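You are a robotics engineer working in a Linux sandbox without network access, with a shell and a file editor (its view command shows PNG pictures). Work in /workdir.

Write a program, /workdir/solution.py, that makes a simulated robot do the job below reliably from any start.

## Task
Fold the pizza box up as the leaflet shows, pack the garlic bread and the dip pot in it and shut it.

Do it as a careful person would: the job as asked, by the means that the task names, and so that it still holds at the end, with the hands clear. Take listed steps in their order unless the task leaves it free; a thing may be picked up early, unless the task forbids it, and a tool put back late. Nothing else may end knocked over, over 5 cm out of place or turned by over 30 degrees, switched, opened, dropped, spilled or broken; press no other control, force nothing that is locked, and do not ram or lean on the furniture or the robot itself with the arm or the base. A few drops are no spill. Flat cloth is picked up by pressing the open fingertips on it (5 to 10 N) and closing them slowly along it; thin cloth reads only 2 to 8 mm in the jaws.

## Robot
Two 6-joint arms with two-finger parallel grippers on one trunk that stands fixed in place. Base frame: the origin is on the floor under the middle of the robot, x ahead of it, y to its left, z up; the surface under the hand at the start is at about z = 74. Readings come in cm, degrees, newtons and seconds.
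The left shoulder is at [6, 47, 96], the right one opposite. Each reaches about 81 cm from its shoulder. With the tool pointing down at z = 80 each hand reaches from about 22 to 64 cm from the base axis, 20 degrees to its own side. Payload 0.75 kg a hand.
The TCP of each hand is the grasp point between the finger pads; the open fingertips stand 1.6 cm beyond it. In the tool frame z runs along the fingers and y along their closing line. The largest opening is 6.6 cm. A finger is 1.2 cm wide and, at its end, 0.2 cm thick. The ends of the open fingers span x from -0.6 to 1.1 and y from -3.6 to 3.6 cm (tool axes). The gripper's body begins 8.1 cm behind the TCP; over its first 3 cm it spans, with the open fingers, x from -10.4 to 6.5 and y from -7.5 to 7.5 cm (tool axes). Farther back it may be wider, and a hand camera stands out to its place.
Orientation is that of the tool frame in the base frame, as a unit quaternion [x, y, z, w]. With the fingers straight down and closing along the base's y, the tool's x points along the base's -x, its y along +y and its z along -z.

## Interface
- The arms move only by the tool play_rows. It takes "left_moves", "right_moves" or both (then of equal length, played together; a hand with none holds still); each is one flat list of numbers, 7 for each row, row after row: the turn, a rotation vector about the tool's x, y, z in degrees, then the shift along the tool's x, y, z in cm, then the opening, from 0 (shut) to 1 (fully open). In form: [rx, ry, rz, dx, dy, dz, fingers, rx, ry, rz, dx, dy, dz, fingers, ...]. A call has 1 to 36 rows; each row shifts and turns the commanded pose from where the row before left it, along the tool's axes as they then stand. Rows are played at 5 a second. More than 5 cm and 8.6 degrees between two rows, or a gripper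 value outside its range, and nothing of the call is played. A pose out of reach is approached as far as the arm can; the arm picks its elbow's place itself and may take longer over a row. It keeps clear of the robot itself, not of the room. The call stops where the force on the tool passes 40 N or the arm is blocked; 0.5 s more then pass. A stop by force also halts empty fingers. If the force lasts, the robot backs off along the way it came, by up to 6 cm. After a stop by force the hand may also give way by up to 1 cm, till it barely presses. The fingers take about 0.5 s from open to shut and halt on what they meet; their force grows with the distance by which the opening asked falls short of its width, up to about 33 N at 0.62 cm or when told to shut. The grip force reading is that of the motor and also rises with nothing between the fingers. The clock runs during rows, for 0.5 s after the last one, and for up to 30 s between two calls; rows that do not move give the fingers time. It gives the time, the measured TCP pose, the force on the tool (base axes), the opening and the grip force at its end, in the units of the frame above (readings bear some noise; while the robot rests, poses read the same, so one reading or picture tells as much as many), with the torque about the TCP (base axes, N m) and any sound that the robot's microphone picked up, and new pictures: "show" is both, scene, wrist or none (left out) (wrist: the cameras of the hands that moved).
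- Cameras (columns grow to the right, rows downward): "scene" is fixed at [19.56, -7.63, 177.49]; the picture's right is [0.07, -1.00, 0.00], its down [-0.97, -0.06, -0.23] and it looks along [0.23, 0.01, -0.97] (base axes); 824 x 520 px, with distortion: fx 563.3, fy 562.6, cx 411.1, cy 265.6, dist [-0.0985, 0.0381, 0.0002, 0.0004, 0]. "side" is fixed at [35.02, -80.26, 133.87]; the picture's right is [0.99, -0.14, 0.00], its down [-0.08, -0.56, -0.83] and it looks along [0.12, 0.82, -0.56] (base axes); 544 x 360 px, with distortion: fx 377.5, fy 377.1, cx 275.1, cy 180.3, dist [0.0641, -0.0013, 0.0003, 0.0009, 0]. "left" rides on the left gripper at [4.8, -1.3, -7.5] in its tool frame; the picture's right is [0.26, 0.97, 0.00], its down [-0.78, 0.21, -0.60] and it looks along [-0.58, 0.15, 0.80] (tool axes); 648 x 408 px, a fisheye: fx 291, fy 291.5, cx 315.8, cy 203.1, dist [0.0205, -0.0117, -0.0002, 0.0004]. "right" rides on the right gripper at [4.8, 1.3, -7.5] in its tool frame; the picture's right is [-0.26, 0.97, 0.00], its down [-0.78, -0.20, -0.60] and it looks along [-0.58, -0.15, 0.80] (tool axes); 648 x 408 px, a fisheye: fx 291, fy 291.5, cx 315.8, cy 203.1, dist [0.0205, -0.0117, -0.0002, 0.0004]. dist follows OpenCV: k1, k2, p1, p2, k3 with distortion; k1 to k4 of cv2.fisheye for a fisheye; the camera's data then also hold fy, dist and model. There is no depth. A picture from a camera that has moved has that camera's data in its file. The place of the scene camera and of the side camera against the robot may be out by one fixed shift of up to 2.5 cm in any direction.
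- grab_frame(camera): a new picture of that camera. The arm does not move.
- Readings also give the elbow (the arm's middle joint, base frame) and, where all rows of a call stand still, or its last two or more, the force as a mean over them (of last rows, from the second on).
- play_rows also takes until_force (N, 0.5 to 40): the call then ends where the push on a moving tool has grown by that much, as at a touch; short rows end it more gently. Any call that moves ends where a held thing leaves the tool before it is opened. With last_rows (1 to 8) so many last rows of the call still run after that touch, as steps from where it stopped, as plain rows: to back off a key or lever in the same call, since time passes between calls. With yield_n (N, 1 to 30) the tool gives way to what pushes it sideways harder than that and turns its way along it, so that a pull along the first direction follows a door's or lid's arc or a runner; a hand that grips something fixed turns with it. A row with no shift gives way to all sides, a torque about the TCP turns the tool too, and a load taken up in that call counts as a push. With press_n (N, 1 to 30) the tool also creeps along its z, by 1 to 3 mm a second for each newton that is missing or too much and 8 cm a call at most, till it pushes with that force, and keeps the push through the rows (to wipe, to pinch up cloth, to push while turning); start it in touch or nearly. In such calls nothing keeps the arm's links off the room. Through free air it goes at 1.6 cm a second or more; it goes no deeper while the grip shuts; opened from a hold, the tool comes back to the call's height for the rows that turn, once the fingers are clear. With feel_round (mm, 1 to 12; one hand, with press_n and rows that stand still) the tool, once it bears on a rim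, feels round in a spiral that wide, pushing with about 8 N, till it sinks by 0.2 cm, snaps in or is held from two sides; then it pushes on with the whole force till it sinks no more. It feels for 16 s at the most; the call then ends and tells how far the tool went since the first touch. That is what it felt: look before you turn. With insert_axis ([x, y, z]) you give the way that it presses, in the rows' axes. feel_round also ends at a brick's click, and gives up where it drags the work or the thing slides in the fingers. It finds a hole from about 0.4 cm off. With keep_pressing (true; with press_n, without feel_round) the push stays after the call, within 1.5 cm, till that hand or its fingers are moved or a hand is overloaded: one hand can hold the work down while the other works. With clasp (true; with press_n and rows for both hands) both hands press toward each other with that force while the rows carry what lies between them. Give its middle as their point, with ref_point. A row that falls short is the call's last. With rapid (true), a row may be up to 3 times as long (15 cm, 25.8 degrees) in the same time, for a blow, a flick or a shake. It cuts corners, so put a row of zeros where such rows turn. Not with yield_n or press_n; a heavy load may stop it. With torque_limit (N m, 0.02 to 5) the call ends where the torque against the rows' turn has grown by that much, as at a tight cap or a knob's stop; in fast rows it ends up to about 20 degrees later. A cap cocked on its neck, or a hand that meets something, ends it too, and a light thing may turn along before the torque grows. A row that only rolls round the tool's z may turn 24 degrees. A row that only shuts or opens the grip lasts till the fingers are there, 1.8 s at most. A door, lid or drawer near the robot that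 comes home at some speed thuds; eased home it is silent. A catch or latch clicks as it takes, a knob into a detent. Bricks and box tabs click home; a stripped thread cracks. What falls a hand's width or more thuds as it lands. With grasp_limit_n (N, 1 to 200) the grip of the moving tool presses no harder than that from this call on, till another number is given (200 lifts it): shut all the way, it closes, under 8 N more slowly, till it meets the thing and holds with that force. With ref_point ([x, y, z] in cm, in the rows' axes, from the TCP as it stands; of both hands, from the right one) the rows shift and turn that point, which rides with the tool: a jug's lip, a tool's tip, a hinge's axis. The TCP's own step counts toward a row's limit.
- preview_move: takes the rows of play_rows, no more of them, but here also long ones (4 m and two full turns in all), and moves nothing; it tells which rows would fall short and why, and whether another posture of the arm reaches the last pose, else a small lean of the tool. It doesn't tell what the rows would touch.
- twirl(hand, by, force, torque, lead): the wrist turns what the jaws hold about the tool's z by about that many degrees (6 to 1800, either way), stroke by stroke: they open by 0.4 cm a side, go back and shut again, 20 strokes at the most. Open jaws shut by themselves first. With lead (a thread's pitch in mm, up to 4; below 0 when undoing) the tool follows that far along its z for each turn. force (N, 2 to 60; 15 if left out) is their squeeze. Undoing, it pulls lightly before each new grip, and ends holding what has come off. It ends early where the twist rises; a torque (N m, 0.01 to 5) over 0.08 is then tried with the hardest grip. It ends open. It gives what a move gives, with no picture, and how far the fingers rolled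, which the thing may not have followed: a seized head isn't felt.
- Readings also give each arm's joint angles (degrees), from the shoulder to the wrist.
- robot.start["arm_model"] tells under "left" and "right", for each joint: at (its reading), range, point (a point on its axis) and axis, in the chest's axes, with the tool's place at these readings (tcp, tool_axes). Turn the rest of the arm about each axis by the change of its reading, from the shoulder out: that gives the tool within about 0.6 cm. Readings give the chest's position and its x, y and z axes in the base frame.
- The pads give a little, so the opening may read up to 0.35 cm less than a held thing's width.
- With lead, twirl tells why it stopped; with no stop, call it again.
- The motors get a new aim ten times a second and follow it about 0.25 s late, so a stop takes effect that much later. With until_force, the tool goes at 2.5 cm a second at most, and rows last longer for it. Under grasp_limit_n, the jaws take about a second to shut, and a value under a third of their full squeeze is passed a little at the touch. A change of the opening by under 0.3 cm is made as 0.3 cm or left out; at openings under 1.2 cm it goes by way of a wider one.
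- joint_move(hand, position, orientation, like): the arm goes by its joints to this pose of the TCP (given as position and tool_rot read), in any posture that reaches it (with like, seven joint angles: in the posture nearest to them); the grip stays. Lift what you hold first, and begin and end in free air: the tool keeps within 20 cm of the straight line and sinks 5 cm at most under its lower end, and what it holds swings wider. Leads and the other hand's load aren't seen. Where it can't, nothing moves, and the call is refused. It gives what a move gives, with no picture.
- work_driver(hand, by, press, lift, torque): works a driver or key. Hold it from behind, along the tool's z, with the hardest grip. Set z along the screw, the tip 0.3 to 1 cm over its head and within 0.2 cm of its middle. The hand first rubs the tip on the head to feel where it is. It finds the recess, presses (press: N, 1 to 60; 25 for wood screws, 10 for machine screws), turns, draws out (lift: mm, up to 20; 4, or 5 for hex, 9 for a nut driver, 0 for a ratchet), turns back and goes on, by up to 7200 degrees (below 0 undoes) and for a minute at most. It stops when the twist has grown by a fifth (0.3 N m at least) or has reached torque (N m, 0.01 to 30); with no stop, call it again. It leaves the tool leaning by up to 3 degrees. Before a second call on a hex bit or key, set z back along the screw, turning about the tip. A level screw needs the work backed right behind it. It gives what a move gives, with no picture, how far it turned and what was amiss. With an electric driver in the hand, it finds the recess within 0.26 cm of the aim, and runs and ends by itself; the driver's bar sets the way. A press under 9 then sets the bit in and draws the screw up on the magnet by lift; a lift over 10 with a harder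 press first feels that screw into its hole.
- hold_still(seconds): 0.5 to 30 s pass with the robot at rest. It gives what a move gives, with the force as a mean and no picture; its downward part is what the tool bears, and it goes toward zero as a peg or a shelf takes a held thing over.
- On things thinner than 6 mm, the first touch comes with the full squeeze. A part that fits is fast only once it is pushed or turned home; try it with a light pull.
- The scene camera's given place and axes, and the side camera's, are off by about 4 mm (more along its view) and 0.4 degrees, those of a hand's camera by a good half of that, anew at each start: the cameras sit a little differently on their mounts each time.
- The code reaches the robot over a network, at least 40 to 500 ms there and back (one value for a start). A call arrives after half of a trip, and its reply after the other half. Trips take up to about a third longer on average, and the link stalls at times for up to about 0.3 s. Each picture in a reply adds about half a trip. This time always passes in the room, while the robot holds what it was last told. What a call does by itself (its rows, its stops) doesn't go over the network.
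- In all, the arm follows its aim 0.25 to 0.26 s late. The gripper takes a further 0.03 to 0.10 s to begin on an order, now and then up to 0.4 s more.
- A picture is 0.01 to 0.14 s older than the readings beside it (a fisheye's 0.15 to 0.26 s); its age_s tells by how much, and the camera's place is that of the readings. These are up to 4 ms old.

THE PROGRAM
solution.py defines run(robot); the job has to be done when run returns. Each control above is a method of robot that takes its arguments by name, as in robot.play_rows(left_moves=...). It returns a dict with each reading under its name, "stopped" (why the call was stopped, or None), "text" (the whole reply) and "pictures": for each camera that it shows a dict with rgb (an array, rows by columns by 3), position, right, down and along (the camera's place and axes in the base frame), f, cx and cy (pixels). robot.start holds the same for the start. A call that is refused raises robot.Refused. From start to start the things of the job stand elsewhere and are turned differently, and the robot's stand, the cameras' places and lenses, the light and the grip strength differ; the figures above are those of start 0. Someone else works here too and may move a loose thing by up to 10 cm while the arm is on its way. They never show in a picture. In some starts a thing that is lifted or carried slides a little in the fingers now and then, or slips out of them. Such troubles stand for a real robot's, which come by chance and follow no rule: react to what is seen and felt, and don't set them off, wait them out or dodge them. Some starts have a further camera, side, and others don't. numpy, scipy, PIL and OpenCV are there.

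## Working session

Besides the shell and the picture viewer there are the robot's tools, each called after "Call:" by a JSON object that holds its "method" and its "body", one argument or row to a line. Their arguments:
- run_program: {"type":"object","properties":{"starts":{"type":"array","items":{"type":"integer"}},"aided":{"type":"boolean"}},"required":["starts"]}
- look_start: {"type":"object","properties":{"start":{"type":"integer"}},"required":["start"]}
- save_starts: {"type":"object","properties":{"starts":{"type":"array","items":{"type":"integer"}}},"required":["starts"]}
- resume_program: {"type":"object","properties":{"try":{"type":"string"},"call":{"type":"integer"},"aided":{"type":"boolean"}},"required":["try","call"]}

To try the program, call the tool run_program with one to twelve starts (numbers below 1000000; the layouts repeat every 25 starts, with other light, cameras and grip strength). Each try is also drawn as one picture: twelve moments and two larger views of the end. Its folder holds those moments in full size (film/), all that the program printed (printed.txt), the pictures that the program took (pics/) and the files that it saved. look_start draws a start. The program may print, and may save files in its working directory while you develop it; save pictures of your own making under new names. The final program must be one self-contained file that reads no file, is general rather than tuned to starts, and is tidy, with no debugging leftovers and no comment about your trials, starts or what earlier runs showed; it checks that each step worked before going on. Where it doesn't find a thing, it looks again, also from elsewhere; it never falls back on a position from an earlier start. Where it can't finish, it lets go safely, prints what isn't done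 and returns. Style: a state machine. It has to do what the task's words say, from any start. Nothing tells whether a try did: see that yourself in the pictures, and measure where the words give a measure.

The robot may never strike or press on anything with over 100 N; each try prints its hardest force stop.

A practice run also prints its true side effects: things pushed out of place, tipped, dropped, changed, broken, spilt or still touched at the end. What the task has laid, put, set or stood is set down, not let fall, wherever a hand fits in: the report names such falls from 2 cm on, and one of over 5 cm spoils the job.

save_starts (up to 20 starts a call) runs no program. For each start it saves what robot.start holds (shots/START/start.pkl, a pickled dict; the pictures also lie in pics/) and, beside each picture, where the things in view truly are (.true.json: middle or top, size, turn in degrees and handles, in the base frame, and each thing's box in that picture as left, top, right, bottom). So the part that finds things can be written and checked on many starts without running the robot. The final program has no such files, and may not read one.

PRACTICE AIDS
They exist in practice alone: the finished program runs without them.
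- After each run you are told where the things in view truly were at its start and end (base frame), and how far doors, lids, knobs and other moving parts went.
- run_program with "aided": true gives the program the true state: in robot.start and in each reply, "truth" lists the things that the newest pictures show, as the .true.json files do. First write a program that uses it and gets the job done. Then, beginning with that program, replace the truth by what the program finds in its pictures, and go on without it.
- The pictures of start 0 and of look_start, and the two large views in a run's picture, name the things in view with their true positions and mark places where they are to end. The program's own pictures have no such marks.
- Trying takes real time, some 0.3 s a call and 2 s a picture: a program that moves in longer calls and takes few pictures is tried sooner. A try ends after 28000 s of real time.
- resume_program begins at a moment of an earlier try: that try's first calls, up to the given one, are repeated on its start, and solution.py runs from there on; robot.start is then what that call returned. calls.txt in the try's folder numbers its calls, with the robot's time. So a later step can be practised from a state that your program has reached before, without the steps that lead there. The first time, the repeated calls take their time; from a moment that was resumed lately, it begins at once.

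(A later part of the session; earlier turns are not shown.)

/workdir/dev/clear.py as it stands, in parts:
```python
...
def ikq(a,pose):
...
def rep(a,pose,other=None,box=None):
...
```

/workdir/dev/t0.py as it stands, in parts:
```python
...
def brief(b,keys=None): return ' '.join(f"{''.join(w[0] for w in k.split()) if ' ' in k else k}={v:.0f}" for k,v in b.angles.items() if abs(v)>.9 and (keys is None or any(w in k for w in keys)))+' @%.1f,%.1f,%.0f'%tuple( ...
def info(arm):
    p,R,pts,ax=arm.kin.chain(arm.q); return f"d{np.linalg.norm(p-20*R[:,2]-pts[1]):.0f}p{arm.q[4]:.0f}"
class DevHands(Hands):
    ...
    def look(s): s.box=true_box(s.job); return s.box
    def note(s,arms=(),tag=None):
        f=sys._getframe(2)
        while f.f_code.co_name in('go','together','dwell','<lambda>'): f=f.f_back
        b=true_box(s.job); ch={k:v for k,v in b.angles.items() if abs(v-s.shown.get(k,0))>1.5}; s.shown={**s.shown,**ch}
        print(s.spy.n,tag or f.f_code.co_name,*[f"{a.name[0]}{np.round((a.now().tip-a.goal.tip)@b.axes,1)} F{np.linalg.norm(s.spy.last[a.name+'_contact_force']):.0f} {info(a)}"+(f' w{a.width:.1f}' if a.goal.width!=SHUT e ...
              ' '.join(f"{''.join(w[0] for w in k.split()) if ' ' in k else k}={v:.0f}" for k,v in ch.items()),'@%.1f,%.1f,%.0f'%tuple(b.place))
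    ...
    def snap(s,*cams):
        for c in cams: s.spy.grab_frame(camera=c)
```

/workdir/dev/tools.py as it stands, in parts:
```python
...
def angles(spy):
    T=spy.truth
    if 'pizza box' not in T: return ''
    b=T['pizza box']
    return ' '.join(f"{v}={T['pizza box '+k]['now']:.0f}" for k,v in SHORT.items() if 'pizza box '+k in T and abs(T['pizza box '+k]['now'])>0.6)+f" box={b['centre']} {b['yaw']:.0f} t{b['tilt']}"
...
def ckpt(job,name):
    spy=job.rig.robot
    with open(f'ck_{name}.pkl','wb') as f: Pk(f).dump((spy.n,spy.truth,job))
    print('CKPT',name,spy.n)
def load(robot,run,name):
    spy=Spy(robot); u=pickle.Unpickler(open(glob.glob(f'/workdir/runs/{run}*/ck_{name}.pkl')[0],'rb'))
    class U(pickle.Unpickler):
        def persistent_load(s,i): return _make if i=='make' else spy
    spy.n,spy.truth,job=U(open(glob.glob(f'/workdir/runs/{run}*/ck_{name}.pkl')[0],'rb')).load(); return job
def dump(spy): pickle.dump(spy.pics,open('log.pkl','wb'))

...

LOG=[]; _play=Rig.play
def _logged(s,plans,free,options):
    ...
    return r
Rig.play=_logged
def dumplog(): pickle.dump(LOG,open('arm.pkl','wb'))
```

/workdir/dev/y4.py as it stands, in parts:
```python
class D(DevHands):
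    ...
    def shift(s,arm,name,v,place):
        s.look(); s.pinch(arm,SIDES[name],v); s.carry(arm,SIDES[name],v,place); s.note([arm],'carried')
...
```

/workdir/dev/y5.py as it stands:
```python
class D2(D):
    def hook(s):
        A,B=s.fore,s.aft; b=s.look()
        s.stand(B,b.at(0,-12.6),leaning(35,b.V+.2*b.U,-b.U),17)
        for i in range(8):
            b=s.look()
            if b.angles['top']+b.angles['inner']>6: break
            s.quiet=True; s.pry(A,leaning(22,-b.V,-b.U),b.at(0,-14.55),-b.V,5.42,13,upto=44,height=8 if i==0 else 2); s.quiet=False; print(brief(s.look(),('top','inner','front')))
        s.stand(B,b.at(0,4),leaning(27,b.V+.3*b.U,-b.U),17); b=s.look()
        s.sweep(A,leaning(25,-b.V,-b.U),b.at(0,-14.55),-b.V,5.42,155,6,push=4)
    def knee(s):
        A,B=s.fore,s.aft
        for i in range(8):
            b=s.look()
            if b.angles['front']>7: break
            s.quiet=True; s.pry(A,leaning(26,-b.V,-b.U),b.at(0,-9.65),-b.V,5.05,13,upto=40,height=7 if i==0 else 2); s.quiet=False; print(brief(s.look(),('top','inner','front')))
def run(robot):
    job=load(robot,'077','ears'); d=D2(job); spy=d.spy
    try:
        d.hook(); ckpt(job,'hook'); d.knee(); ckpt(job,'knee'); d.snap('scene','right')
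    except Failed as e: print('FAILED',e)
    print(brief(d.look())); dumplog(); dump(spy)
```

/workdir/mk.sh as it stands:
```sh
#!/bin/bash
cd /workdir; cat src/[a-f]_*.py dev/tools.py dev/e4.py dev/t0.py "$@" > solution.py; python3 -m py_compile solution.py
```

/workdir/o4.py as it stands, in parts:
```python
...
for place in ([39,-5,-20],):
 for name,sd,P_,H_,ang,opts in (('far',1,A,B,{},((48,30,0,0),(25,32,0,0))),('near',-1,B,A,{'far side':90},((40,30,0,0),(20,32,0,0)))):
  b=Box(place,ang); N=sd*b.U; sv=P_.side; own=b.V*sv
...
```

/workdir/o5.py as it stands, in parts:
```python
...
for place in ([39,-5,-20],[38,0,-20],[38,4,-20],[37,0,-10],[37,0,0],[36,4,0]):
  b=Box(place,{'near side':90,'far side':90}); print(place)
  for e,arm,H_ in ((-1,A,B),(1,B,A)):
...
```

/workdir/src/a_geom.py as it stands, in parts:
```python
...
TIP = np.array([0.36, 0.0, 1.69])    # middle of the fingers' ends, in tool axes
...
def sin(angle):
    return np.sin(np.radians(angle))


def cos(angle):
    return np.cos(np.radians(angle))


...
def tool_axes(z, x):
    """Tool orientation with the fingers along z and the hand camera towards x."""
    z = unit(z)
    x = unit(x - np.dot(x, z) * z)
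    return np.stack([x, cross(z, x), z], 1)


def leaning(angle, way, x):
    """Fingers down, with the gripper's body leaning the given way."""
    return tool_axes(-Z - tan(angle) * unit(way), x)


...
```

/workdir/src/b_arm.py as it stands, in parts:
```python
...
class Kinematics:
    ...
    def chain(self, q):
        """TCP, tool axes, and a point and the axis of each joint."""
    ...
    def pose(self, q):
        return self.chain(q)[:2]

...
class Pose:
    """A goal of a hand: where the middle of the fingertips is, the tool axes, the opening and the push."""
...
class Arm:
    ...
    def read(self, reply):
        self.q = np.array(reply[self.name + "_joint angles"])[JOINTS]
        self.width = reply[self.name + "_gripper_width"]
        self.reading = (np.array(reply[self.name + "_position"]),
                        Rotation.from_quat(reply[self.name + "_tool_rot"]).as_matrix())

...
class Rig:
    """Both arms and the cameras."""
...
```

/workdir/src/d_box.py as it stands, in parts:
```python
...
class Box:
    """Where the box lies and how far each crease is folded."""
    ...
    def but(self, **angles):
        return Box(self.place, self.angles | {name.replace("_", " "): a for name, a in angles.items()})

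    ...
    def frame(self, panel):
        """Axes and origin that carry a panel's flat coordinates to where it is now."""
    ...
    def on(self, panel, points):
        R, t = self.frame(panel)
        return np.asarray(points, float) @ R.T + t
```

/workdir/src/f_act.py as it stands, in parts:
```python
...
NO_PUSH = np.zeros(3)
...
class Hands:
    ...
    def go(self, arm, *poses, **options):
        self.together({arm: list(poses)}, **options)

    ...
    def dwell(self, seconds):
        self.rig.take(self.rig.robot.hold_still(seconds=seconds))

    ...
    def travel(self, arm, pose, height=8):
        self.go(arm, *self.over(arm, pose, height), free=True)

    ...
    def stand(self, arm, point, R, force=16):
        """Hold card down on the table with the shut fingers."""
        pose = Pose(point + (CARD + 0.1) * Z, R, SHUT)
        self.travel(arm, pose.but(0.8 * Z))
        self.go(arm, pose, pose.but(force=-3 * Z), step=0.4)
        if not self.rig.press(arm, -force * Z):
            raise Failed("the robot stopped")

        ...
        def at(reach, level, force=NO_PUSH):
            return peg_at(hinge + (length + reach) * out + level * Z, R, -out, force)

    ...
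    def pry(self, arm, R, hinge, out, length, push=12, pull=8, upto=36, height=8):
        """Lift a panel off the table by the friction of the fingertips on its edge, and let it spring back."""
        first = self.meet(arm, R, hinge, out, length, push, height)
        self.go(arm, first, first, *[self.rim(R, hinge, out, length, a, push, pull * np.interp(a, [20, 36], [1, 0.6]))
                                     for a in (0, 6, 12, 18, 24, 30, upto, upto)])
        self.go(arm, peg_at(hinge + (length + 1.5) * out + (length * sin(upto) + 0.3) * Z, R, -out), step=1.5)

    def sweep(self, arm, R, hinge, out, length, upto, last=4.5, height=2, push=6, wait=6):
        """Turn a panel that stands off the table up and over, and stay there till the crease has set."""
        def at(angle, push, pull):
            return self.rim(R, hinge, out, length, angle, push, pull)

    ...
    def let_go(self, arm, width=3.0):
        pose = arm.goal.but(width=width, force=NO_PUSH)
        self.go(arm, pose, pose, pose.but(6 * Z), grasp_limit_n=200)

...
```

Call:
{"method": "resume_program", "body": {
  "try": "077_start1",
  "call": 111,
  "aided": true
}}

```text
start 1: the program ran to its end; ended at 320 s after 20 calls; force stops 1, the hardest at 40 N; side effects: pizza box is still touched; picture: runs/079_start1/film.png
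truly, at the start (base frame, cm): pizza box middle [38.6, -1.4, 74.1], turned 7.0 degrees; garlic bread middle [56.6, 39.3, 75.2], turned 115.0 degrees; pizza box inside top [38.5, -1.2, 74.3], turned 7.0 degrees; dip pot middle [41.4, -38.5, 75.1], turned 73.0 degrees; pizza box back wall middle [37.0, 10.6, 74.1], turned to -0.0 degrees (shut 90.0, open 0.0); pizza box left back ear middle [25.5, 9.0, 74.1], turned to 0.0 degrees (shut 90.0, open 0.0); pizza box lid middle [35.5, 22.1, 74.1], turned to 0.0 degrees (shut 90.0, open 0.0); pizza box left lid wing middle [24.9, 21.1, 74.1], turned to 0.0 degrees (shut 90.0, open 0.0); pizza box right back ear middle [48.5, 12.1, 74.1], turned to 0.0 degrees (shut 90.0, open 0.0); pizza box left side middle [27.0, -2.9, 74.1], turned to 0.0 degrees (shut 90.0, open 0.0); pizza box left front ear middle [28.7, -15.1, 74.1], turned to -0.0 degrees (shut 90.0, open 0.0); pizza box right lid wing middle [46.0, 23.8, 74.1], turned to 0.0 degrees (shut 90.0, open 0.0); pizza box front wall middle [40.1, -13.4, 74.1], turned to -0.0 degrees (shut 90.0, open 0.0); pizza box wall top middle [40.5, -16.2, 74.1], turned to -0.0 degrees (shut 90.0, open 0.0); pizza box inner wall middle [40.9, -18.9, 74.1], turned to 0.0 degrees (shut 90.0, open 0.0); pizza box right side middle [50.1, 0.1, 74.1], turned to 0.0 degrees (shut 90.0, open 0.0)
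truly, at the end (base frame, cm): pizza box middle [34.8, 4.6, 74.1], turned -9.0 degrees; garlic bread middle [56.6, 39.3, 75.2], turned 115.0 degrees; pizza box inside top [34.9, 4.8, 74.3], turned -9.0 degrees; dip pot middle [41.4, -38.5, 75.1], turned 73.0 degrees; pizza box inner wall middle [32.0, -12.7, 74.7], turned to -0.8 degrees (shut 90.0, open 0.0); pizza box wall top middle [32.4, -10.1, 74.2], turned to 10.9 degrees (shut 90.0, open 0.0); pizza box right back ear middle [42.8, 13.1, 76.7], turned to 83.9 degrees (shut 90.0, open 0.0); pizza box back wall middle [36.8, 16.6, 74.2], turned to 0.0 degrees (shut 90.0, open 0.0); pizza box left back ear middle [30.0, 15.1, 76.7], turned to 85.2 degrees (shut 90.0, open 0.0); pizza box right side middle [43.9, 3.1, 76.6], turned to 88.3 degrees (shut 90.0, open 0.0); pizza box front wall middle [32.9, -7.3, 74.2], turned to 0.0 degrees (shut 90.0, open 0.0); pizza box left side middle [25.7, 6.1, 76.6], turned to 88.3 degrees (shut 90.0, open 0.0); pizza box right front ear middle [39.5, -6.0, 76.7], turned to 81.1 degrees (shut 90.0, open 0.0); pizza box left front ear middle [27.0, -3.9, 76.7], turned to 83.4 degrees (shut 90.0, open 0.0); pizza box lid middle [38.7, 28.0, 74.2], turned to -0.0 degrees (shut 90.0, open 0.0); pizza box right lid wing middle [49.2, 26.6, 74.2], turned to 0.1 degrees (shut 90.0, open 0.0)
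truly, parts that move: pizza box back wall turns from 90 (shut) to 0 (open) degrees: -0 at the start, -0 to -0 on the way, 0 at the end; pizza box left back ear turns from 90 (shut) to 0 (open) degrees: 0 at the start, 0 to 85.2 on the way, 85.2 at the end; pizza box lid turns from 90 (shut) to 0 (open) degrees: 0 at the start, 0 to 0 on the way, -0 at the end; pizza box left lid wing turns from 90 (shut) to 0 (open) degrees: 0 at the start, 0 to 0.1 on the way, 0.1 at the end; pizza box right back ear turns from 90 (shut) to 0 (open) degrees: 0 at the start, 0 to 83.9 on the way, 83.9 at the end; pizza box left side turns from 90 (shut) to 0 (open) degrees: 0 at the start, 0 to 88.3 on the way, 88.3 at the end; pizza box left front ear turns from 90 (shut) to 0 (open) degrees: -0 at the start, -0 to 83.5 on the way, 83.4 at the end; pizza box right lid wing turns from 90 (shut) to 0 (open) degrees: 0 at the start, 0 to 0.1 on the way, 0.1 at the end
top=3 inner=-1 nfe=84 ffe=81 @35.2,3.8,-9
top=5 inner=-1 nfe=83 ffe=81 @35.3,3.8,-9
top=11 nfe=83 ffe=81 @35.3,3.8,-9
   TEXT 131 stops so far: 1, the hardest at 40 N
   TEXT 131 stopped in row 5 (right hand): the force on the tool passed its limit at 40 N (the readings are from after the stop); the commanded pose is now the measured one
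stopped: stopped in row 5 (right hand): the force on the tool passed its limit at 40 N (the readings are from after the stop); the commanded pose is now the measured one
FAILED the robot stopped
top=11 ns=88 nfe=83 nbe=85 fs=88 ffe=81 fbe=84 @35.1,4.2,-9
```

```bash
cd /workdir; cat offl.py; python3 - <<'E'
exec(open('offl.py').read())
import pickle
L=pickle.load(open('runs/079_start1/arm.pkl','rb'))
for l in L:
    p,R=l['read']; c,S=l['cmd']
    print(l['n'],l['name'][0],(p+R@TIP).round(2),(c+S@TIP-p-R@TIP).round(2),l['F'],l['ask'].round(1),l['q'].round(0))
E
tail -8 runs/079_start1/calls.txt | cut -c1-400
```

```text
import pickle,glob
for f in sorted(glob.glob('/workdir/src/[a-y]_*.py'))+['/workdir/dev/clear.py']: exec(open(f).read())
np.set_printoptions(precision=1,suppress=True,linewidth=200)
S0=pickle.load(open('/workdir/shots/0/start.pkl','rb')); ARMS={n:Arm(n,S0) for n in HANDS}; A,B=ARMS['right'],ARMS['left']
def tan(a): return np.tan(np.radians(a))
112 l [32.8 -8.4 74.6] [ 0.3 -0.6  0.7] [-10.8  17.    6.7] [0. 0. 0.] [55. 57. 62. 38. 48. 19.]
113 l [33.  -8.5 73.8] [ 0.  -0.1 -0. ] [ 2.9 -2.9  6. ] [ 0.  0. -3.] [55. 58. 63. 39. 46. 18.]
114 l [33.  -8.4 73.7] [-0.6  1.4 -3.2] [-10.5  12.8  22.2] [ -0.  -0. -17.] [55. 58. 63. 39. 46. 17.]
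115 r [ 31.8 -16.8  74.6] [0.2 0.  0. ] [0.7 1.4 5.8] [0. 0. 0.] [ 41.  25. 124.  49.  20.   7.]
116 r [ 32.1 -15.8  74.3] [0.3 0.8 0.2] [ -7.6 -12.   11.9] [ 1.1  7.1 -4. ] [ 42.  27. 123.  52.  19.   6.]
117 r [ 32.2 -13.9  78.2] [0.9 0.9 1.8] [-2.9 -2.9 -9.7] [ 1.3  8.1 -1.2] [ 44.  22. 120.  38.  24.  22.]
118 r [ 31.8 -17.2  78.3] [0.6 0.2 1.2] [ 9.1  9.1 -9.8] [0. 0. 0.] [ 40.  19. 125.  41.  24.  15.]
119 r [ 32.  -16.6  74.8] [0.7 0.5 0.4] [-8.5 -8.5  6.3] [0. 0. 0.] [ 41.  25. 124.  50.  19.   7.]
120 r [ 32.2 -15.8  74.3] [0.2 0.9 0.3] [-11.5 -17.7  16.7] [ 1.1  7.1 -4. ] [ 42.  27. 123.  52.  19.   5.]
121 r [ 32.2 -13.9  78.1] [0.9 1.  1.9] [-2.2 -3.4 -9.7] [ 1.3  8.1 -1.2] [ 44.  22. 120.  38.  24.  22.]
122 r [ 31.6 -17.1  78.2] [0.7 0.2 1.3] [10.1  9.7 -6.5] [0. 0. 0.] [ 40.  19. 125.  42.  24.  15.]
123 r [ 32.2 -16.5  74.8] [0.6 0.4 0.4] [-7.7 -9.1  6.8] [0. 0. 0.] [ 41.  25. 124.  50.  20.   6.]
124 r [ 32.3 -15.7  74.3] [0.3 0.8 0.3] [ -6.6 -12.   11.8] [ 1.1  7.1 -4. ] [ 42.  27. 122.  51.  19.   6.]
125 r [ 32.4 -14.2  77.8] [0.8 1.3 2.2] [ -3.   -6.  -11.5] [ 1.3  8.1 -1.2] [ 43.  22. 120.  38.  24.  22.]
126 r [ 31.9 -17.1  78.2] [0.6 0.2 1.3] [10.7  9.4 -7.1] [0. 0. 0.] [ 40.  19. 125.  41.  24.  15.]
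127 l [35.5  8.1 74.9] [ 0.1 -0.2  0. ] [ 3.1 -2.   6. ] [0. 0. 0.] [42. 41. 93. 36. 46.  4.]
128 l [35.4  8.1 74. ] [ 0.4 -0.3 -0. ] [-6.7  6.9  8.9] [ 0.  0. -3.] [42. 42. 93. 36. 45.  3.]
129 l [35.4  8.2 73.9] [-0.5  0.9 -1.9] [-0.9  0.4 21.6] [ -0.  -0. -17.] [42. 42. 93. 36. 45.  3.]
130 r [ 32.  -16.1  75.1] [0.6 0.4 0.3] [-3.8 -3.9  5.8] [0. 0. 0.] [ 40.  25. 126.  63.  19.  -7.]
131 r [ 32.1 -15.8  74.4] [-0. -0.  0.] [ 1.4  1.6 -1. ] [0. 0. 0.] [ 41.  27. 125.  65.  19.  -9.]
124 307.5 s play_rows
125 310.1 s play_rows
126 311.2 s play_rows
127 314.4 s play_rows
128 315.6 s play_rows
129 316.7 s play_rows
130 317.9 s play_rows
131 319.6 s play_rows
```

```bash
cd /workdir; cat dev/clear.py; cat > o8.py <<'E'
exec(open('offl.py').read())
def dp(arm,pose):
    q=ikq(arm,pose)
    if q is None: return '  --  '
    p,R,pts,ax=arm.kin.chain(q); return 'd%2.0fp%2.0f'%(np.linalg.norm(p-20*R[:,2]-pts[1]),q[4])
for pl in [(35,4,-9),(35,8,-9),(38,4,-9),(38,8,-9),(40,4,-5),(40,6,0),(38,6,5),(38,6,10),(40,4,10),(42,4,0),(42,2,10)]:
    b=Box(pl); V,U=b.V,b.U
    print(pl,'A',dp(A,Pose(b.at(0,-20.8,.2),leaning(24,-V,-U),.3)),dp(A,Pose(b.at(0,-10,2.4),leaning(24,-V,-U),.3)),dp(A,Pose(b.at(0,-8,4),leaning(35,-V,-U),.3)),dp(A,Pose(b.at(0,-7,4),leaning(0,-V,-U),.3)),
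      'B',dp(B,Pose(b.at(0,-12.6,.2),leaning(35,V+.2*U,-U),.3)),dp(B,Pose(b.at(0,4,.2),leaning(27,V+.3*U,-U),.3)))
E
python3 o8.py
```

```text
# offline clearance helpers (exec after solution namespace)
def gboxes(w):
    b=[(-2,2,-7.7,7.7,-10,-7.3),(-3,3,-3.5,3.5,-19,-10),(2,6.5,-3,3,-10,-6.8),(-12,-2,-2.5,2.5,-14.5,-8.7)]
    for s in(1,-1):
        for z0,z1,x0,x1,t in((-3,-1,-1.7,1.9,2.1),(-7.3,-3,-3.3,2.6,3.1)):
            y=sorted([s*w/2,s*(w/2+t)]); b.append((x0,x1,*y,z0,z1))
    return np.array(b,float).reshape(-1,3,2)
def cloud(pose):
    P=[np.stack(np.meshgrid(*[np.linspace(a,c,max(2,int((c-a)/1.2)+2)) for a,c in b]),-1).reshape(-1,3) for b in gboxes(pose.width)]
    return (np.concatenate(P)-TIP)@pose.R.T+pose.tip
def dist(P,pose):
    l=(P-pose.tip)@pose.R+TIP; b=gboxes(pose.width)
    return np.linalg.norm(np.maximum(np.maximum(b[None,:,:,0]-l[:,None],l[:,None]-b[None,:,:,1]),0),axis=2).min()
def ikq(a,pose):
    k=a.kin; lim=k.limits; k.limits=np.array([[-999,999]]*6); q=k.zero.copy(); p=pose.tip-pose.R@TIP
    R0=tool_axes(pose.R[:,2],-X); p0,S=k.pose(q)
    for t in (.25,.5,.75,1):
        if q is not None: q=k.solve(p0+t*(p+(pose.R-R0)@TIP-p0),S@turn(t*turn_vector(S.T@R0)),q)
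    if q is not None:
        t=turn_vector(R0.T@pose.R)[2]; s=np.sign(k.chain(q)[3][5]@R0[:,2]); q=q.copy(); q[5]=(q[5]+s*t+180)%360-180; q=k.solve(p,pose.R,q)
    k.limits=lim
    return q if q is not None and np.all((q>lim[:,0]+3)&(q<lim[:,1]-3)) else None
def panel_points(box,name):
    o=np.array(PANELS[name][3]); g=np.stack(np.meshgrid(np.linspace(o[:,0].min(),o[:,0].max(),14),np.linspace(o[:,1].min(),o[:,1].max(),14)),-1).reshape(-1,2)
    g=np.array([p for p in g if cv2.pointPolygonTest(o.astype(np.float32),(float(p[0]),float(p[1])),True)>-.05])
    return box.on(name,np.c_[g,0*g[:,0]])
def rep(a,pose,other=None,box=None):
    q=ikq(a,pose)
    if q is None: return 'NO IK'
    p,R,pts,ax=a.kin.chain(q); c=cloud(pose); low=c[c[:,2]<84.5]
    s=f"d{np.linalg.norm(p-20*R[:,2]-pts[1]):.0f} fr{q[3]:.0f} p{q[4]:.0f} r{q[5]:.0f} xmin{low[:,0].min() if len(low) else 99:.0f}"
    if other is not None: s+=f" gap{dist(c,other):.1f}"
    if box is not None: d,n=min((dist(panel_points(box,n),pose),n) for n in PANELS); s+=f" {n}:{d:.1f}"
    return s
(35, 4, -9) A d33p18 d42p25 d40p20 d52p64 B d54p46 d46p45
(35, 8, -9) A d36p18 d45p28 d43p20 d56p71 B d51p43 d43p43
(38, 4, -9) A d35p21 d44p28 d42p23 d54p67 B d56p51 d48p48
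(38, 8, -9) A d38p21 d47p31 d45p24 d57p75 B d53p47 d46p47
(40, 4, -5) A d38p27 d46p34 d45p29 d56p70 B d57p52 d49p48
(40, 6, 0) A d42p32 d48p39 d47p35 d58p75 B d56p46 d46p43
(38, 6, 5) A d42p35 d48p40 d47p37 d57p73 B d54p40 d44p37
(38, 6, 10) A d45p40 d50p45 d49p42 d57p74 B d54p37 d43p33
(40, 4, 10) A d45p43 d50p46 d49p44 d57p73 B d57p43 d46p36
(42, 4, 0) A d42p34 d49p40 d47p37 d57p74 B   --   d49p47
(42, 2, 10) A d46p45 d50p48 d49p47 d57p73 B   --   d48p40
```

```bash
cd /workdir; cat > dev/r.py <<'E'
def run(robot):
    job=load(robot,'077','ears'); d=D2(job); spy=d.spy
    try:
        d.shift(d.aft,'near',2,[36.5,4.5,6]); d.let_go(d.aft); d.hook(); ckpt(job,'hook'); d.knee(); ckpt(job,'knee'); d.snap('scene','right')
    except Failed as e: print('FAILED',e)
    print(brief(d.look())); dumplog(); dump(spy)
E
./mk.sh dev/y4.py dev/y5.py dev/r.py
```

```text
(no output)
```

Call:
{"method": "resume_program", "body": {
  "try": "077_start1",
  "call": 111,
  "aided": true
}}

```text
start 1: the program ran to its end; ended at 302 s after 9 calls; force stops 1, the hardest at 40 N; side effects: pizza box front is still touched; picture: runs/080_start1/film.png
truly, at the start (base frame, cm): pizza box middle [38.6, -1.4, 74.1], turned 7.0 degrees; garlic bread middle [56.6, 39.3, 75.2], turned 115.0 degrees; pizza box inside top [38.5, -1.2, 74.3], turned 7.0 degrees; dip pot middle [41.4, -38.5, 75.1], turned 73.0 degrees; pizza box back wall middle [37.0, 10.6, 74.1], turned to -0.0 degrees (shut 90.0, open 0.0); pizza box left back ear middle [25.5, 9.0, 74.1], turned to 0.0 degrees (shut 90.0, open 0.0); pizza box lid middle [35.5, 22.1, 74.1], turned to 0.0 degrees (shut 90.0, open 0.0); pizza box left lid wing middle [24.9, 21.1, 74.1], turned to 0.0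 degrees (shut 90.0, open 0.0); pizza box right back ear middle [48.5, 12.1, 74.1], turned to 0.0 degrees (shut 90.0, open 0.0); pizza box left side middle [27.0, -2.9, 74.1], turned to 0.0 degrees (shut 90.0, open 0.0); pizza box left front ear middle [28.7, -15.1, 74.1], turned to -0.0 degrees (shut 90.0, open 0.0); pizza box right lid wing middle [46.0, 23.8, 74.1], turned to 0.0 degrees (shut 90.0, open 0.0); pizza box front wall middle [40.1, -13.4, 74.1], turned to -0.0 degrees (shut 90.0, open 0.0); pizza box wall top middle [40.5, -16.2, 74.1], turned to -0.0 degrees (shut 90.0, open 0.0); pizza box inner wall middle [40.9, -18.9, 74.1], turned to 0.0 degrees (shut 90.0, open 0.0); pizza box right side middle [50.1, 0.1, 74.1], turned to 0.0 degrees (shut 90.0, open 0.0)
truly, at the end (base frame, cm): pizza box middle [36.3, 4.8, 74.2], turned 6.0 degrees; garlic bread middle [56.6, 39.3, 75.2], turned 115.0 degrees; pizza box inside top [36.3, 5.0, 74.3], turned 6.0 degrees; dip pot middle [41.4, -38.5, 75.1], turned 73.0 degrees; pizza box front wall middle [37.6, -7.3, 74.1], turned to -0.0 degrees (shut 90.0, open 0.0); pizza box wall top middle [37.9, -10.0, 74.2], turned to 0.2 degrees (shut 90.0, open 0.0); pizza box inner wall middle [38.2, -12.8, 74.2], turned to 0.1 degrees (shut 90.0, open 0.0); pizza box right front ear middle [43.6, -4.2, 76.7], turned to 81.1 degrees (shut 90.0, open 0.0); pizza box left front ear middle [31.1, -5.5, 76.6], turned to 83.4 degrees (shut 90.0, open 0.0); pizza box right side middle [45.5, 5.8, 76.6], turned to 88.3 degrees (shut 90.0, open 0.0); pizza box left side middle [27.2, 3.8, 76.6], turned to 89.1 degrees (shut 90.0, open 0.0); pizza box right back ear middle [41.7, 15.0, 76.7], turned to 83.9 degrees (shut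 90.0, open 0.0); pizza box left back ear middle [28.9, 13.6, 76.6], turned to 85.2 degrees (shut 90.0, open 0.0); pizza box back wall middle [35.0, 16.9, 74.2], turned to -0.0 degrees (shut 90.0, open 0.0); leaflet middle [73.8, -5.4, 87.3], turned -83.0 degrees; pizza box lid middle [33.8, 28.4, 74.1], turned to 0.0 degrees (shut 90.0, open 0.0)
truly, parts that move: pizza box back wall turns from 90 (shut) to 0 (open) degrees: -0 at the start, -0.1 to 0.2 on the way, -0 at the end; pizza box left back ear turns from 90 (shut) to 0 (open) degrees: 0 at the start, 0 to 85.2 on the way, 85.2 at the end; pizza box lid turns from 90 (shut) to 0 (open) degrees: 0 at the start, 0 to 0.1 on the way, 0 at the end; pizza box left lid wing turns from 90 (shut) to 0 (open) degrees: 0 at the start, 0 to 0.1 on the way, 0.1 at the end; pizza box right back ear turns from 90 (shut) to 0 (open) degrees: 0 at the start, 0 to 83.9 on the way, 83.9 at the end; pizza box left side turns from 90 (shut) to 0 (open) degrees: 0 at the start, 0 to 90.8 on the way, 89.1 at the end; pizza box left front ear turns from 90 (shut) to 0 (open) degrees: -0 at the start, -0 to 83.5 on the way, 83.4 at the end; pizza box right lid wing turns from 90 (shut) to 0 (open) degrees: 0 at the start, 0 to 0.1 on the way, 0.1 at the end
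113 pinch l[-0.1  0.1 -0.2] F5 d39p28 w0.2 ns=90 nfe=83 nbe=85 fs=88 ffe=81 fbe=84 @35.2,3.7,-9
114 carried l[ 0.1  0.2 -0.1] F14 d39p23 w0.2  @36.5,4.6,6
   TEXT 120 stops so far: 1, the hardest at 40 N
   TEXT 120 stopped in row 6 (right hand): the force on the tool passed its limit at 40 N (the readings are from after the stop); the commanded pose is now the measured one
stopped: stopped in row 6 (right hand): the force on the tool passed its limit at 40 N (the readings are from after the stop); the commanded pose is now the measured one
FAILED the robot stopped
ns=89 nfe=83 nbe=85 fs=88 ffe=81 fbe=84 @36.6,4.4,6
```

```bash
cd /workdir; cat > o9.py <<'E'
exec(open('offl.py').read())
import pickle,sys,re
class Spy: pass
exec(open('dev/tools.py').read().replace('_play=Rig.play','_play=None').replace('Rig.play=_logged',''))
class J: pass
import types
class R0: start={}; Refused=None
job=load(R0,'077','ears')
L=pickle.load(open(glob.glob(f'runs/{sys.argv[1]}*/arm.pkl')[0],'rb'))
for l in L:
    if l['n']<int(sys.argv[2]): continue
    a=job.rig.arms[l['name']]; f=lambda q:(lambda p,R:p+R@TIP)(*a.kin.pose(q+a.offset))
    print(l['n'],l['name'][0],f(l['q']).round(2),'aim',(f(l['aim'])-f(l['q'])).round(2),'sent',(f(l['sent'])-f(l['q'])).round(2),l['F'],l['ask'].round(1),l['q'].round(0),(l['sent']-l['q']).round(1))
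E
python3 o9.py 080 118; python3 o9.py 079 123
```

```text
118 l [38.05 -7.91 74.23] aim [-0.03 -0.08  0.08] sent [-0.85  1.44 -3.67] [ 8.9 -9.1 22. ] [ -0.  -0. -17.] [52. 57. 64. 38. 39. 28.] [ 0.   3.   0.3 -1.5  0.3  0.4]
119 r [ 38.36 -16.78  74.57] aim [0.39 0.19 0.17] sent [ 0.46  0.2  -0.  ] [2.6 0.1 5.5] [0. 0. 0.] [ 33.  33. 107.  38.  35.  -2.] [-0.2  0.5 -1.1 -0.2  0.3  0.4]
120 r [ 38.44 -16.55  74.15] aim [0. 0. 0.] sent [0. 0. 0.] [10.1  5.2  0.2] [0. 0. 0.] [ 33.  34. 106.  38.  36.  -1.] [0. 0. 0. 0. 0. 0.]
123 r [ 31.94 -16.97  74.69] aim [ 0.01 -0.07  0.05] sent [0.68 0.46 0.39] [-7.7 -9.1  6.8] [0. 0. 0.] [ 41.  25. 124.  50.  20.   6.] [-0.1 -0.1 -0.9  0.  -0.2  0. ]
124 r [ 32.02 -16.09  74.14] aim [ 0.05 -0.16 -0.1 ] sent [0.36 0.76 0.31] [ -6.6 -12.   11.8] [ 1.1  7.1 -4. ] [ 42.  27. 122.  51.  19.   6.] [ 0.4  0.2 -1.2 -0.4  0.2  0.6]
125 r [ 32.27 -14.67  77.68] aim [ 0.04 -0.13  0.07] sent [0.84 1.34 2.17] [ -3.   -6.  -11.5] [ 1.3  8.1 -1.2] [ 43.  22. 120.  38.  24.  22.] [ 0.5 -2.1 -1.4 -0.2  0.2  0.5]
126 r [ 31.74 -17.57  78.06] aim [ 0.1  -0.16  0.15] sent [0.63 0.22 1.33] [10.7  9.4 -7.1] [0. 0. 0.] [ 40.  19. 125.  41.  24.  15.] [-0.3 -1.9 -0.1 -0.7  0.1  0.5]
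127 l [35.78  7.85 75.25] aim [ 0.09 -0.09 -0.05] sent [ 0.24 -0.22  0.05] [ 3.1 -2.   6. ] [0. 0. 0.] [42. 41. 93. 36. 46.  4.] [-0.1  0.2 -0.4  0.4 -0.1 -0.5]
128 l [35.69  7.92 74.32] aim [ 0.18 -0.16  0.08] sent [ 0.48 -0.34 -0.01] [-6.7  6.9  8.9] [ 0.  0. -3.] [42. 42. 93. 36. 45.  3.] [-0.1  0.5 -1.   0.2 -0.2 -0.3]
129 l [35.72  7.97 74.25] aim [-0.03 -0.05  0.06] sent [-0.49  0.88 -1.91] [-0.9  0.4 21.6] [ -0.  -0. -17.] [42. 42. 93. 36. 45.  3.] [-0.1  2.1  0.1 -1.  -0.2  0. ]
130 r [ 31.78 -16.61  74.89] aim [-0.03 -0.03 -0.13] sent [0.62 0.45 0.25] [-3.8 -3.9  5.8] [0. 0. 0.] [ 40.  25. 126.  63.  19.  -7.] [ 0.   0.2 -1.1 -0.7 -0.1  0.8]
131 r [ 31.8  -16.34  74.17] aim [0. 0. 0.] sent [0. 0. 0.] [ 1.4  1.6 -1. ] [0. 0. 0.] [ 41.  27. 125.  65.  19.  -9.] [0. 0. 0. 0. 0. 0.]
```

```bash
cd /workdir
cat > dev/y5.py <<'E'
class D2(D):
    def hook(s):
        A,B=s.fore,s.aft; b=s.look()
        s.stand(B,b.at(1,-12.4),leaning(32,b.V*cos(35)-b.U*sin(35),-b.U),17)
        for i in range(10):
            b=s.look()
            if b.angles['top']+b.angles['inner']>6: break
            s.quiet=True; s.pry(A,leaning(25,b.U-.1*b.V,b.V),b.at(1.5,-14.55),-b.V,5.42,(12,9,13,10)[i%4],upto=40,height=8 if i==0 else 2); s.quiet=False; print(brief(s.look(),('top','inner','front')),info(A),info(B))
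        s.stand(B,b.at(-.5,3),leaning(27,b.V,-b.U),17); b=s.look()
        s.sweep(A,leaning(20,b.U-.3*b.V,b.V),b.at(-.5,-14.55),-b.V,5.42,155,6,push=4)
    def grip(s,box,panel,point,way,x,width,force=NO_PUSH):
        R,_=box.frame(panel); return Pose(box.on(panel,[*point,0]),tool_axes(R@[*way,0],x),width,force)
    def knee(s,upto=48):
        A,B=s.fore,s.aft; b=s.look(); P=lambda a,w,F=NO_PUSH:s.grip(b.but(front=a),'inner',(0,-17.8),(0,1),-b.U,w,F)
        s.travel(A,P(0,4),9); s.go(A,*[P(0,w) for w in(3,1.5,0,0)],grasp_limit_n=22)
        s.go(A,*[P(a,0,5*(cos(a)*Z+sin(a)*b.V)) for a in np.linspace(3,upto,10)]); s.dwell(4)
        s.go(A,*[P(a,0) for a in np.linspace(upto-5,upto*.55,5)]); p=A.goal.but(width=3); s.go(A,p,p,p.but(-4*p.R[:,2]),grasp_limit_n=200); s.note([A])
def run(robot):
    job=load(robot,'077','ears'); d=D2(job); spy=d.spy
    try:
        d.shift(d.aft,'near',2,[35.5,3,0]); d.let_go(d.aft); d.hook(); ckpt(job,'hook'); d.knee(); ckpt(job,'knee'); d.snap('scene','right')
    except Failed as e: print('FAILED',e)
    print(brief(d.look())); dumplog(); dump(spy)
E
cat > o8.py <<'E'
exec(open('offl.py').read())
for pl in [(35.5,3,0),(35,0,0),(35,4,-9),(36,2,-5)]:
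    b=Box(pl,{'near side':88,'far side':88,'near front ear':83,'far front ear':83,'near back ear':83,'far back ear':83}); V,U=b.V,b.U
    H=Pose(b.at(1,-12.4,.4),leaning(32,V*cos(35)-U*sin(35),-U),.3); H2=Pose(b.at(-.5,3,.4),leaning(27,V,-U),.3)
    print(pl,rep(B,H,box=b),'|',rep(B,H2,box=b))
    print('  ',rep(A,Pose(b.at(1.5,-20.8,.2),leaning(25,U-.1*V,V),.3),H),'|',rep(A,Pose(b.at(1.5,-19.2,3.5),leaning(25,U-.1*V,V),.3),H))
    print('  ',rep(A,Pose(b.at(-.5,-20.8,.2),leaning(20,U-.3*V,V),.3),H2),'|',rep(A,Pose(b.at(-.5,-10.5,2.2),leaning(20,U-.3*V,V),.3),H2,b))
    for a in(0,48):
        c=b.but(front=a,top=81); R,_=c.frame('inner'); print('  ',rep(A,Pose(c.on('inner',[0,-17.8,0]),tool_axes(R@[0,1,0],-U),.3),H2))
E
python3 o8.py
```

```text
(35.5, 3, 0) d53 fr-9 p26 r74 xmin27 near front ear:0.5 | d43 fr42 p28 r11 xmin29 far back ear:1.4
   d49 fr17 p71 r117 xmin36 gap2.9 | d50 fr17 p76 r120 xmin36 gap2.0
   d45 fr19 p59 r116 xmin33 gap15.9 | d52 fr19 p69 r128 xmin33 gap5.4 far front ear:0.7
   d44 fr9 p43 r40 xmin33 gap9.2
   NO IK
(35, 0, 0) d55 fr-10 p31 r76 xmin27 near front ear:0.5 | d45 fr38 p28 r18 xmin28 far back ear:1.4
   d47 fr16 p68 r114 xmin35 gap2.9 | d48 fr16 p73 r117 xmin35 gap2.0
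   d43 fr18 p57 r113 xmin32 gap15.9 | d49 fr19 p66 r125 xmin33 gap5.4 far front ear:0.7
   d41 fr10 p40 r37 xmin33 gap9.2
   d58 fr-20 p107 r59 xmin33 gap0.0
(35, 4, -9) d51 fr2 p21 r56 xmin25 near front ear:0.5 | d43 fr43 p33 r1 xmin29 far back ear:1.4
   d45 fr22 p63 r124 xmin32 gap2.9 | d47 fr22 p68 r127 xmin32 gap2.0
   d42 fr23 p52 r124 xmin29 gap15.9 | d50 fr22 p63 r137 xmin31 gap5.4 far front ear:0.7
   d42 fr7 p40 r55 xmin30 gap9.2
   NO IK
(36, 2, -5) d54 fr-3 p27 r64 xmin27 near front ear:0.5 | d45 fr40 p32 r9 xmin30 far back ear:1.4
   d47 fr19 p67 r119 xmin34 gap2.9 | d48 fr19 p72 r122 xmin34 gap2.0
   d43 fr21 p55 r118 xmin31 gap15.9 | d50 fr20 p66 r131 xmin33 gap5.4 far front ear:0.7
   d42 fr9 p40 r45 xmin32 gap9.2
   NO IK
```

```bash
cd /workdir; python3 - <<'E'
s=open('dev/y5.py').read()
s=s.replace("def knee(s,upto=48)","def knee(s,upto=40)").replace("s.grip(b.but(front=a),","s.grip(b.but(front=a,top=b.angles['top']-.35*a),").replace("[35.5,3,0]","[35,1,0]")
open('dev/y5.py','w').write(s)
E
./mk.sh dev/y4.py dev/y5.py
```

```text
(no output)
```

Call:
{"method": "resume_program", "body": {
  "try": "077_start1",
  "call": 111,
  "aided": true
}}

```text
start 1: the program ran to its end; ended at 396 s after 56 calls; force stops 1, the hardest at 54 N; side effects: pizza box is still touched; picture: runs/081_start1/film.png
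truly, at the start (base frame, cm): pizza box middle [38.6, -1.4, 74.1], turned 7.0 degrees; garlic bread middle [56.6, 39.3, 75.2], turned 115.0 degrees; pizza box inside top [38.5, -1.2, 74.3], turned 7.0 degrees; dip pot middle [41.4, -38.5, 75.1], turned 73.0 degrees; pizza box back wall middle [37.0, 10.6, 74.1], turned to -0.0 degrees (shut 90.0, open 0.0); pizza box left back ear middle [25.5, 9.0, 74.1], turned to 0.0 degrees (shut 90.0, open 0.0); pizza box lid middle [35.5, 22.1, 74.1], turned to 0.0 degrees (shut 90.0, open 0.0); pizza box left lid wing middle [24.9, 21.1, 74.1], turned to 0.0 degrees (shut 90.0, open 0.0); pizza box right back ear middle [48.5, 12.1, 74.1], turned to 0.0 degrees (shut 90.0, open 0.0); pizza box left side middle [27.0, -2.9, 74.1], turned to 0.0 degrees (shut 90.0, open 0.0); pizza box left front ear middle [28.7, -15.1, 74.1], turned to -0.0 degrees (shut 90.0, open 0.0); pizza box right lid wing middle [46.0, 23.8, 74.1], turned to 0.0 degrees (shut 90.0, open 0.0); pizza box front wall middle [40.1, -13.4, 74.1], turned to -0.0 degrees (shut 90.0, open 0.0); pizza box wall top middle [40.5, -16.2, 74.1], turned to -0.0 degrees (shut 90.0, open 0.0); pizza box inner wall middle [40.9, -18.9, 74.1], turned to 0.0 degrees (shut 90.0, open 0.0); pizza box right side middle [50.1, 0.1, 74.1], turned to 0.0 degrees (shut 90.0, open 0.0)
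truly, at the end (base frame, cm): pizza box middle [34.6, 2.1, 74.1], turned 1.0 degrees; garlic bread middle [56.6, 39.3, 75.2], turned 115.0 degrees; pizza box inside top [34.6, 2.3, 74.3], turned 1.0 degrees; dip pot middle [41.4, -38.5, 75.1], turned 73.0 degrees; pizza box inner wall middle [34.9, -15.5, 74.5], turned to 2.4 degrees (shut 90.0, open 0.0); pizza box wall top middle [34.8, -12.8, 74.3], turned to 2.1 degrees (shut 90.0, open 0.0); pizza box left back ear middle [28.0, 11.5, 76.6], turned to 85.1 degrees (shut 90.0, open 0.0); pizza box back wall middle [34.4, 14.2, 74.2], turned to 0.0 degrees (shut 90.0, open 0.0); pizza box right back ear middle [40.9, 11.8, 76.7], turned to 83.9 degrees (shut 90.0, open 0.0); pizza box left side middle [25.4, 1.9, 76.6], turned to 89.1 degrees (shut 90.0, open 0.0); pizza box right side middle [43.8, 2.3, 76.6], turned to 88.3 degrees (shut 90.0, open 0.0); pizza box front wall middle [34.8, -10.0, 74.2], turned to 1.0 degrees (shut 90.0, open 0.0); pizza box right front ear middle [41.1, -7.5, 76.7], turned to 81.1 degrees (shut 90.0, open 0.0); pizza box left front ear middle [28.5, -7.7, 76.6], turned to 83.4 degrees (shut 90.0, open 0.0); pizza box lid middle [34.1, 25.8, 74.2], turned to -0.0 degrees (shut 90.0, open 0.0); pizza box left lid wing middle [23.5, 26.0, 74.2], turned to 0.1 degrees (shut 90.0, open 0.0)
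truly, parts that move: pizza box back wall turns from 90 (shut) to 0 (open) degrees: -0 at the start, -0.1 to -0 on the way, 0 at the end; pizza box left back ear turns from 90 (shut) to 0 (open) degrees: 0 at the start, 0 to 85.2 on the way, 85.1 at the end; pizza box lid turns from 90 (shut) to 0 (open) degrees: 0 at the start, 0 to 0.1 on the way, -0 at the end; pizza box left lid wing turns from 90 (shut) to 0 (open) degrees: 0 at the start, 0 to 0.1 on the way, 0.1 at the end; pizza box right back ear turns from 90 (shut) to 0 (open) degrees: 0 at the start, 0 to 83.9 on the way, 83.9 at the end; pizza box left side turns from 90 (shut) to 0 (open) degrees: 0 at the start, 0 to 90.7 on the way, 89.1 at the end; pizza box left front ear turns from 90 (shut) to 0 (open) degrees: -0 at the start, -0 to 83.5 on the way, 83.4 at the end; pizza box right lid wing turns from 90 (shut) to 0 (open) degrees: 0 at the start, 0 to 0.1 on the way, 0.1 at the end
113 pinch l[-0.1  0.1 -0.2] F7 d39p28 w0.2 ns=90 nfe=83 nbe=85 fs=88 ffe=81 fbe=84 @35.2,3.8,-9
114 carried l[-0.   0.2 -0.1] F15 d41p26 w0.2  @35.1,1.2,0
nfe=83 ffe=81 @35.1,1.2,0 d47p73 d54p28
nfe=83 ffe=81 @35.1,1.2,0 d47p74 d54p29
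nfe=83 ffe=81 @35.0,1.3,1 d47p74 d54p29
nfe=83 ffe=81 @35.0,1.3,1 d48p75 d54p29
nfe=83 ffe=81 @35.0,1.3,1 d48p75 d54p29
nfe=83 ffe=81 @35.0,1.3,1 d47p74 d54p29
nfe=83 ffe=81 @35.0,1.3,1 d47p75 d54p29
nfe=83 ffe=81 @35.0,1.3,1 d48p75 d54p29
nfe=83 ffe=81 @35.0,1.3,1 d47p74 d54p29
nfe=83 ffe=81 @35.0,1.3,1 d48p75 d54p29
164 sweep r[-0.1  0.1 -0.6] F20 d51p68 top=2 inner=2 @34.9,1.7,1
165 dwelt  @34.9,1.7,1
166 sweep r[0.  0.2 0.1] F19 d46p67  @34.9,1.7,1
CKPT hook 166
   TEXT 167 stops so far: 1, the hardest at 54 N
   TEXT 167 stopped in row 22 (right hand): the force on the tool passed its limit at 54 N (the readings are from after the stop); the commanded pose is now the measured one
stopped: stopped in row 22 (right hand): the force on the tool passed its limit at 54 N (the readings are from after the stop); the commanded pose is now the measured one
FAILED the robot stopped
front=1 top=2 inner=2 ns=89 nfe=83 nbe=85 fs=88 ffe=81 fbe=84 @34.9,1.7,1
```

```bash
cd /workdir; python3 o9.py 081 119 | head -12; python3 o9.py 081 160
```

```text
119 r [ 36.24 -20.29  74.67] aim [0.31 0.21 0.11] sent [ 0.31  0.24 -0.01] [4.8 3.  5. ] [0. 0. 0.] [ 33.  43.  89.  19.  70. 114.] [-0.1  0.4 -0.8  0.2  0.1  0.3]
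120 r [ 36.58 -19.68  74.1 ] aim [-0.04  0.41 -0.03] sent [ 0.07  1.64 -0.07] [ -6.2 -15.8  18. ] [ 0.   6.6 -4. ] [ 33.  44.  87.  19.  71. 116.] [ 1.3  0.5 -1.2  1.4 -1.  -0.1]
121 r [ 36.   -16.82  77.72] aim [ 0.55 -1.23 -0.21] sent [1.02 0.76 2.06] [-4.4 -3.8 -8.7] [ 0.   8.6 -1. ] [ 35.  41.  85.  21.  74. 118.] [ 0.1 -1.9 -1.7 -0.2  1.   0.4]
122 r [ 36.44 -20.7   77.76] aim [ 0.11 -0.08  0.2 ] sent [0.73 0.27 1.64] [15.2  9.9 -6.6] [0. 0. 0.] [ 32.  38.  89.  18.  73. 115.] [-0.3 -2.1 -0.4  0.   0.4 -0.2]
123 r [ 36.48 -20.3   74.42] aim [0.07 0.23 0.35] sent [0.57 0.57 0.42] [-13.   -9.3   6.5] [0. 0. 0.] [ 32.  43.  88.  18.  70. 115.] [ 0.  -0.  -1.2  0.4  0.2  0. ]
124 r [ 36.8  -19.44  74.21] aim [-0.25  0.16 -0.14] sent [0.04 1.24 0.01] [ -5.4 -13.2  11.8] [ 0.  5. -4.] [ 33.  44.  87.  19.  70. 116.] [ 1.   0.5 -1.2  0.9 -0.4  0.1]
125 r [ 36.17 -16.95  77.84] aim [ 0.38 -1.1  -0.34] sent [1.01 0.78 2.11] [-3.5 -2.4 -8.8] [0.  7.2 0.2] [ 35.  41.  85.  21.  74. 118.] [ 0.1 -2.1 -1.5 -0.2  0.8  0.6]
126 r [ 36.41 -20.54  77.91] aim [ 0.14 -0.24  0.05] sent [0.77 0.13 1.57] [15.2 10.7 -6.2] [0. 0. 0.] [ 32.  38.  89.  18.  74. 116.] [-0.4 -2.2 -0.1 -0.1  0.1 -0.4]
127 r [ 36.48 -20.15  74.64] aim [0.07 0.07 0.14] sent [0.69 0.53 0.47] [-13.   -8.5   5.5] [0. 0. 0.] [ 33.  43.  88.  19.  70. 115.] [-0.1  0.1 -1.5  0.3  0.5  0. ]
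128 r [ 36.82 -19.23  74.19] aim [-0.28 -0.04 -0.11] sent [0.02 1.46 0.24] [ -0.7 -11.7  14.3] [ 0.   7.2 -4. ] [ 33.  44.  86.  19.  71. 116.] [ 1.   0.  -0.8  1.5 -0.8 -0.1]
129 r [ 36.18 -16.71  77.87] aim [ 0.37 -1.34 -0.37] sent [0.98 0.85 2.09] [-3.7 -3.7 -7.8] [ 0.   9.1 -1.3] [ 35.  41.  84.  21.  74. 118.] [ 0.1 -2.  -1.5  0.   0.7  0.2]
130 r [ 36.23 -20.66  77.94] aim [ 0.32 -0.12  0.02] sent [0.94 0.24 1.58] [15.8 10.6 -6.4] [0. 0. 0.] [ 32.  38.  90.  18.  74. 115.] [-0.3 -1.9 -0.8 -0.4  0.5  0.1]
160 l [34.43  4.29 74.32] aim [-0.04  0.01  0.08] sent [ 0.35 -0.26 -0.12] [-9.5 10.2 10.4] [ 0.  0. -3.] [50. 39. 99. 38. 27. 16.] [-0.1  0.6 -0.9  0.2  0.  -0.5]
161 l [34.42  4.37 74.21] aim [ 0.01 -0.07  0.11] sent [-0.61  0.95 -2.21] [ 5.  -2.3 21.2] [ -0.  -0. -17.] [50. 39. 99. 38. 27. 16.] [-0.1  2.4  0.1 -0.7  0.1 -0.5]
162 r [ 34.85 -19.81  74.76] aim [-0.13  0.23  0.01] sent [-0.05  0.31  0.05] [3.3 2.4 5.1] [0. 0. 0.] [ 34.  37.  98.  20.  59. 113.] [ 0.4  0.2 -0.5 -0.   0.4  0.4]
163 r [ 34.98 -19.45  74.15] aim [-0.27  0.67 -0.08] sent [0.34 1.1  0.25] [-13.2 -17.3  11. ] [ 0.  0. -1.] [ 35.  38.  97.  20.  59. 114.] [ 0.8  0.4 -1.7  0.5  0.3  0.3]
164 r [34.47 -9.09 75.89] aim [ 0.07 -0.06  0.56] sent [0.39 0.59 0.54] [-13.4 -14.4   3.9] [-0.   2.5 -5.4] [ 44.  46.  78.  22.  68. 126.] [ 0.3 -0.1 -1.3 -0.2  0.3  0.3]
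166 r [ 34.72 -16.51  79.43] aim [-0.05 -0.17 -0.09] sent [0.61 0.29 1.55] [14.2 12.  -4.7] [0. 0. 0.] [ 38.  34.  93.  20.  67. 119.] [-0.1 -2.1 -0.2 -0.3  0.   0.2]
167 r [ 35.25 -16.02  80.94] aim [0. 0. 0.] sent [0. 0. 0.] [ 3.  1. -2.] [0. 0. 0.] [ 17.  48. 121. 107.  84. -80.] [0. 0. 0. 0. 0. 0.]
```

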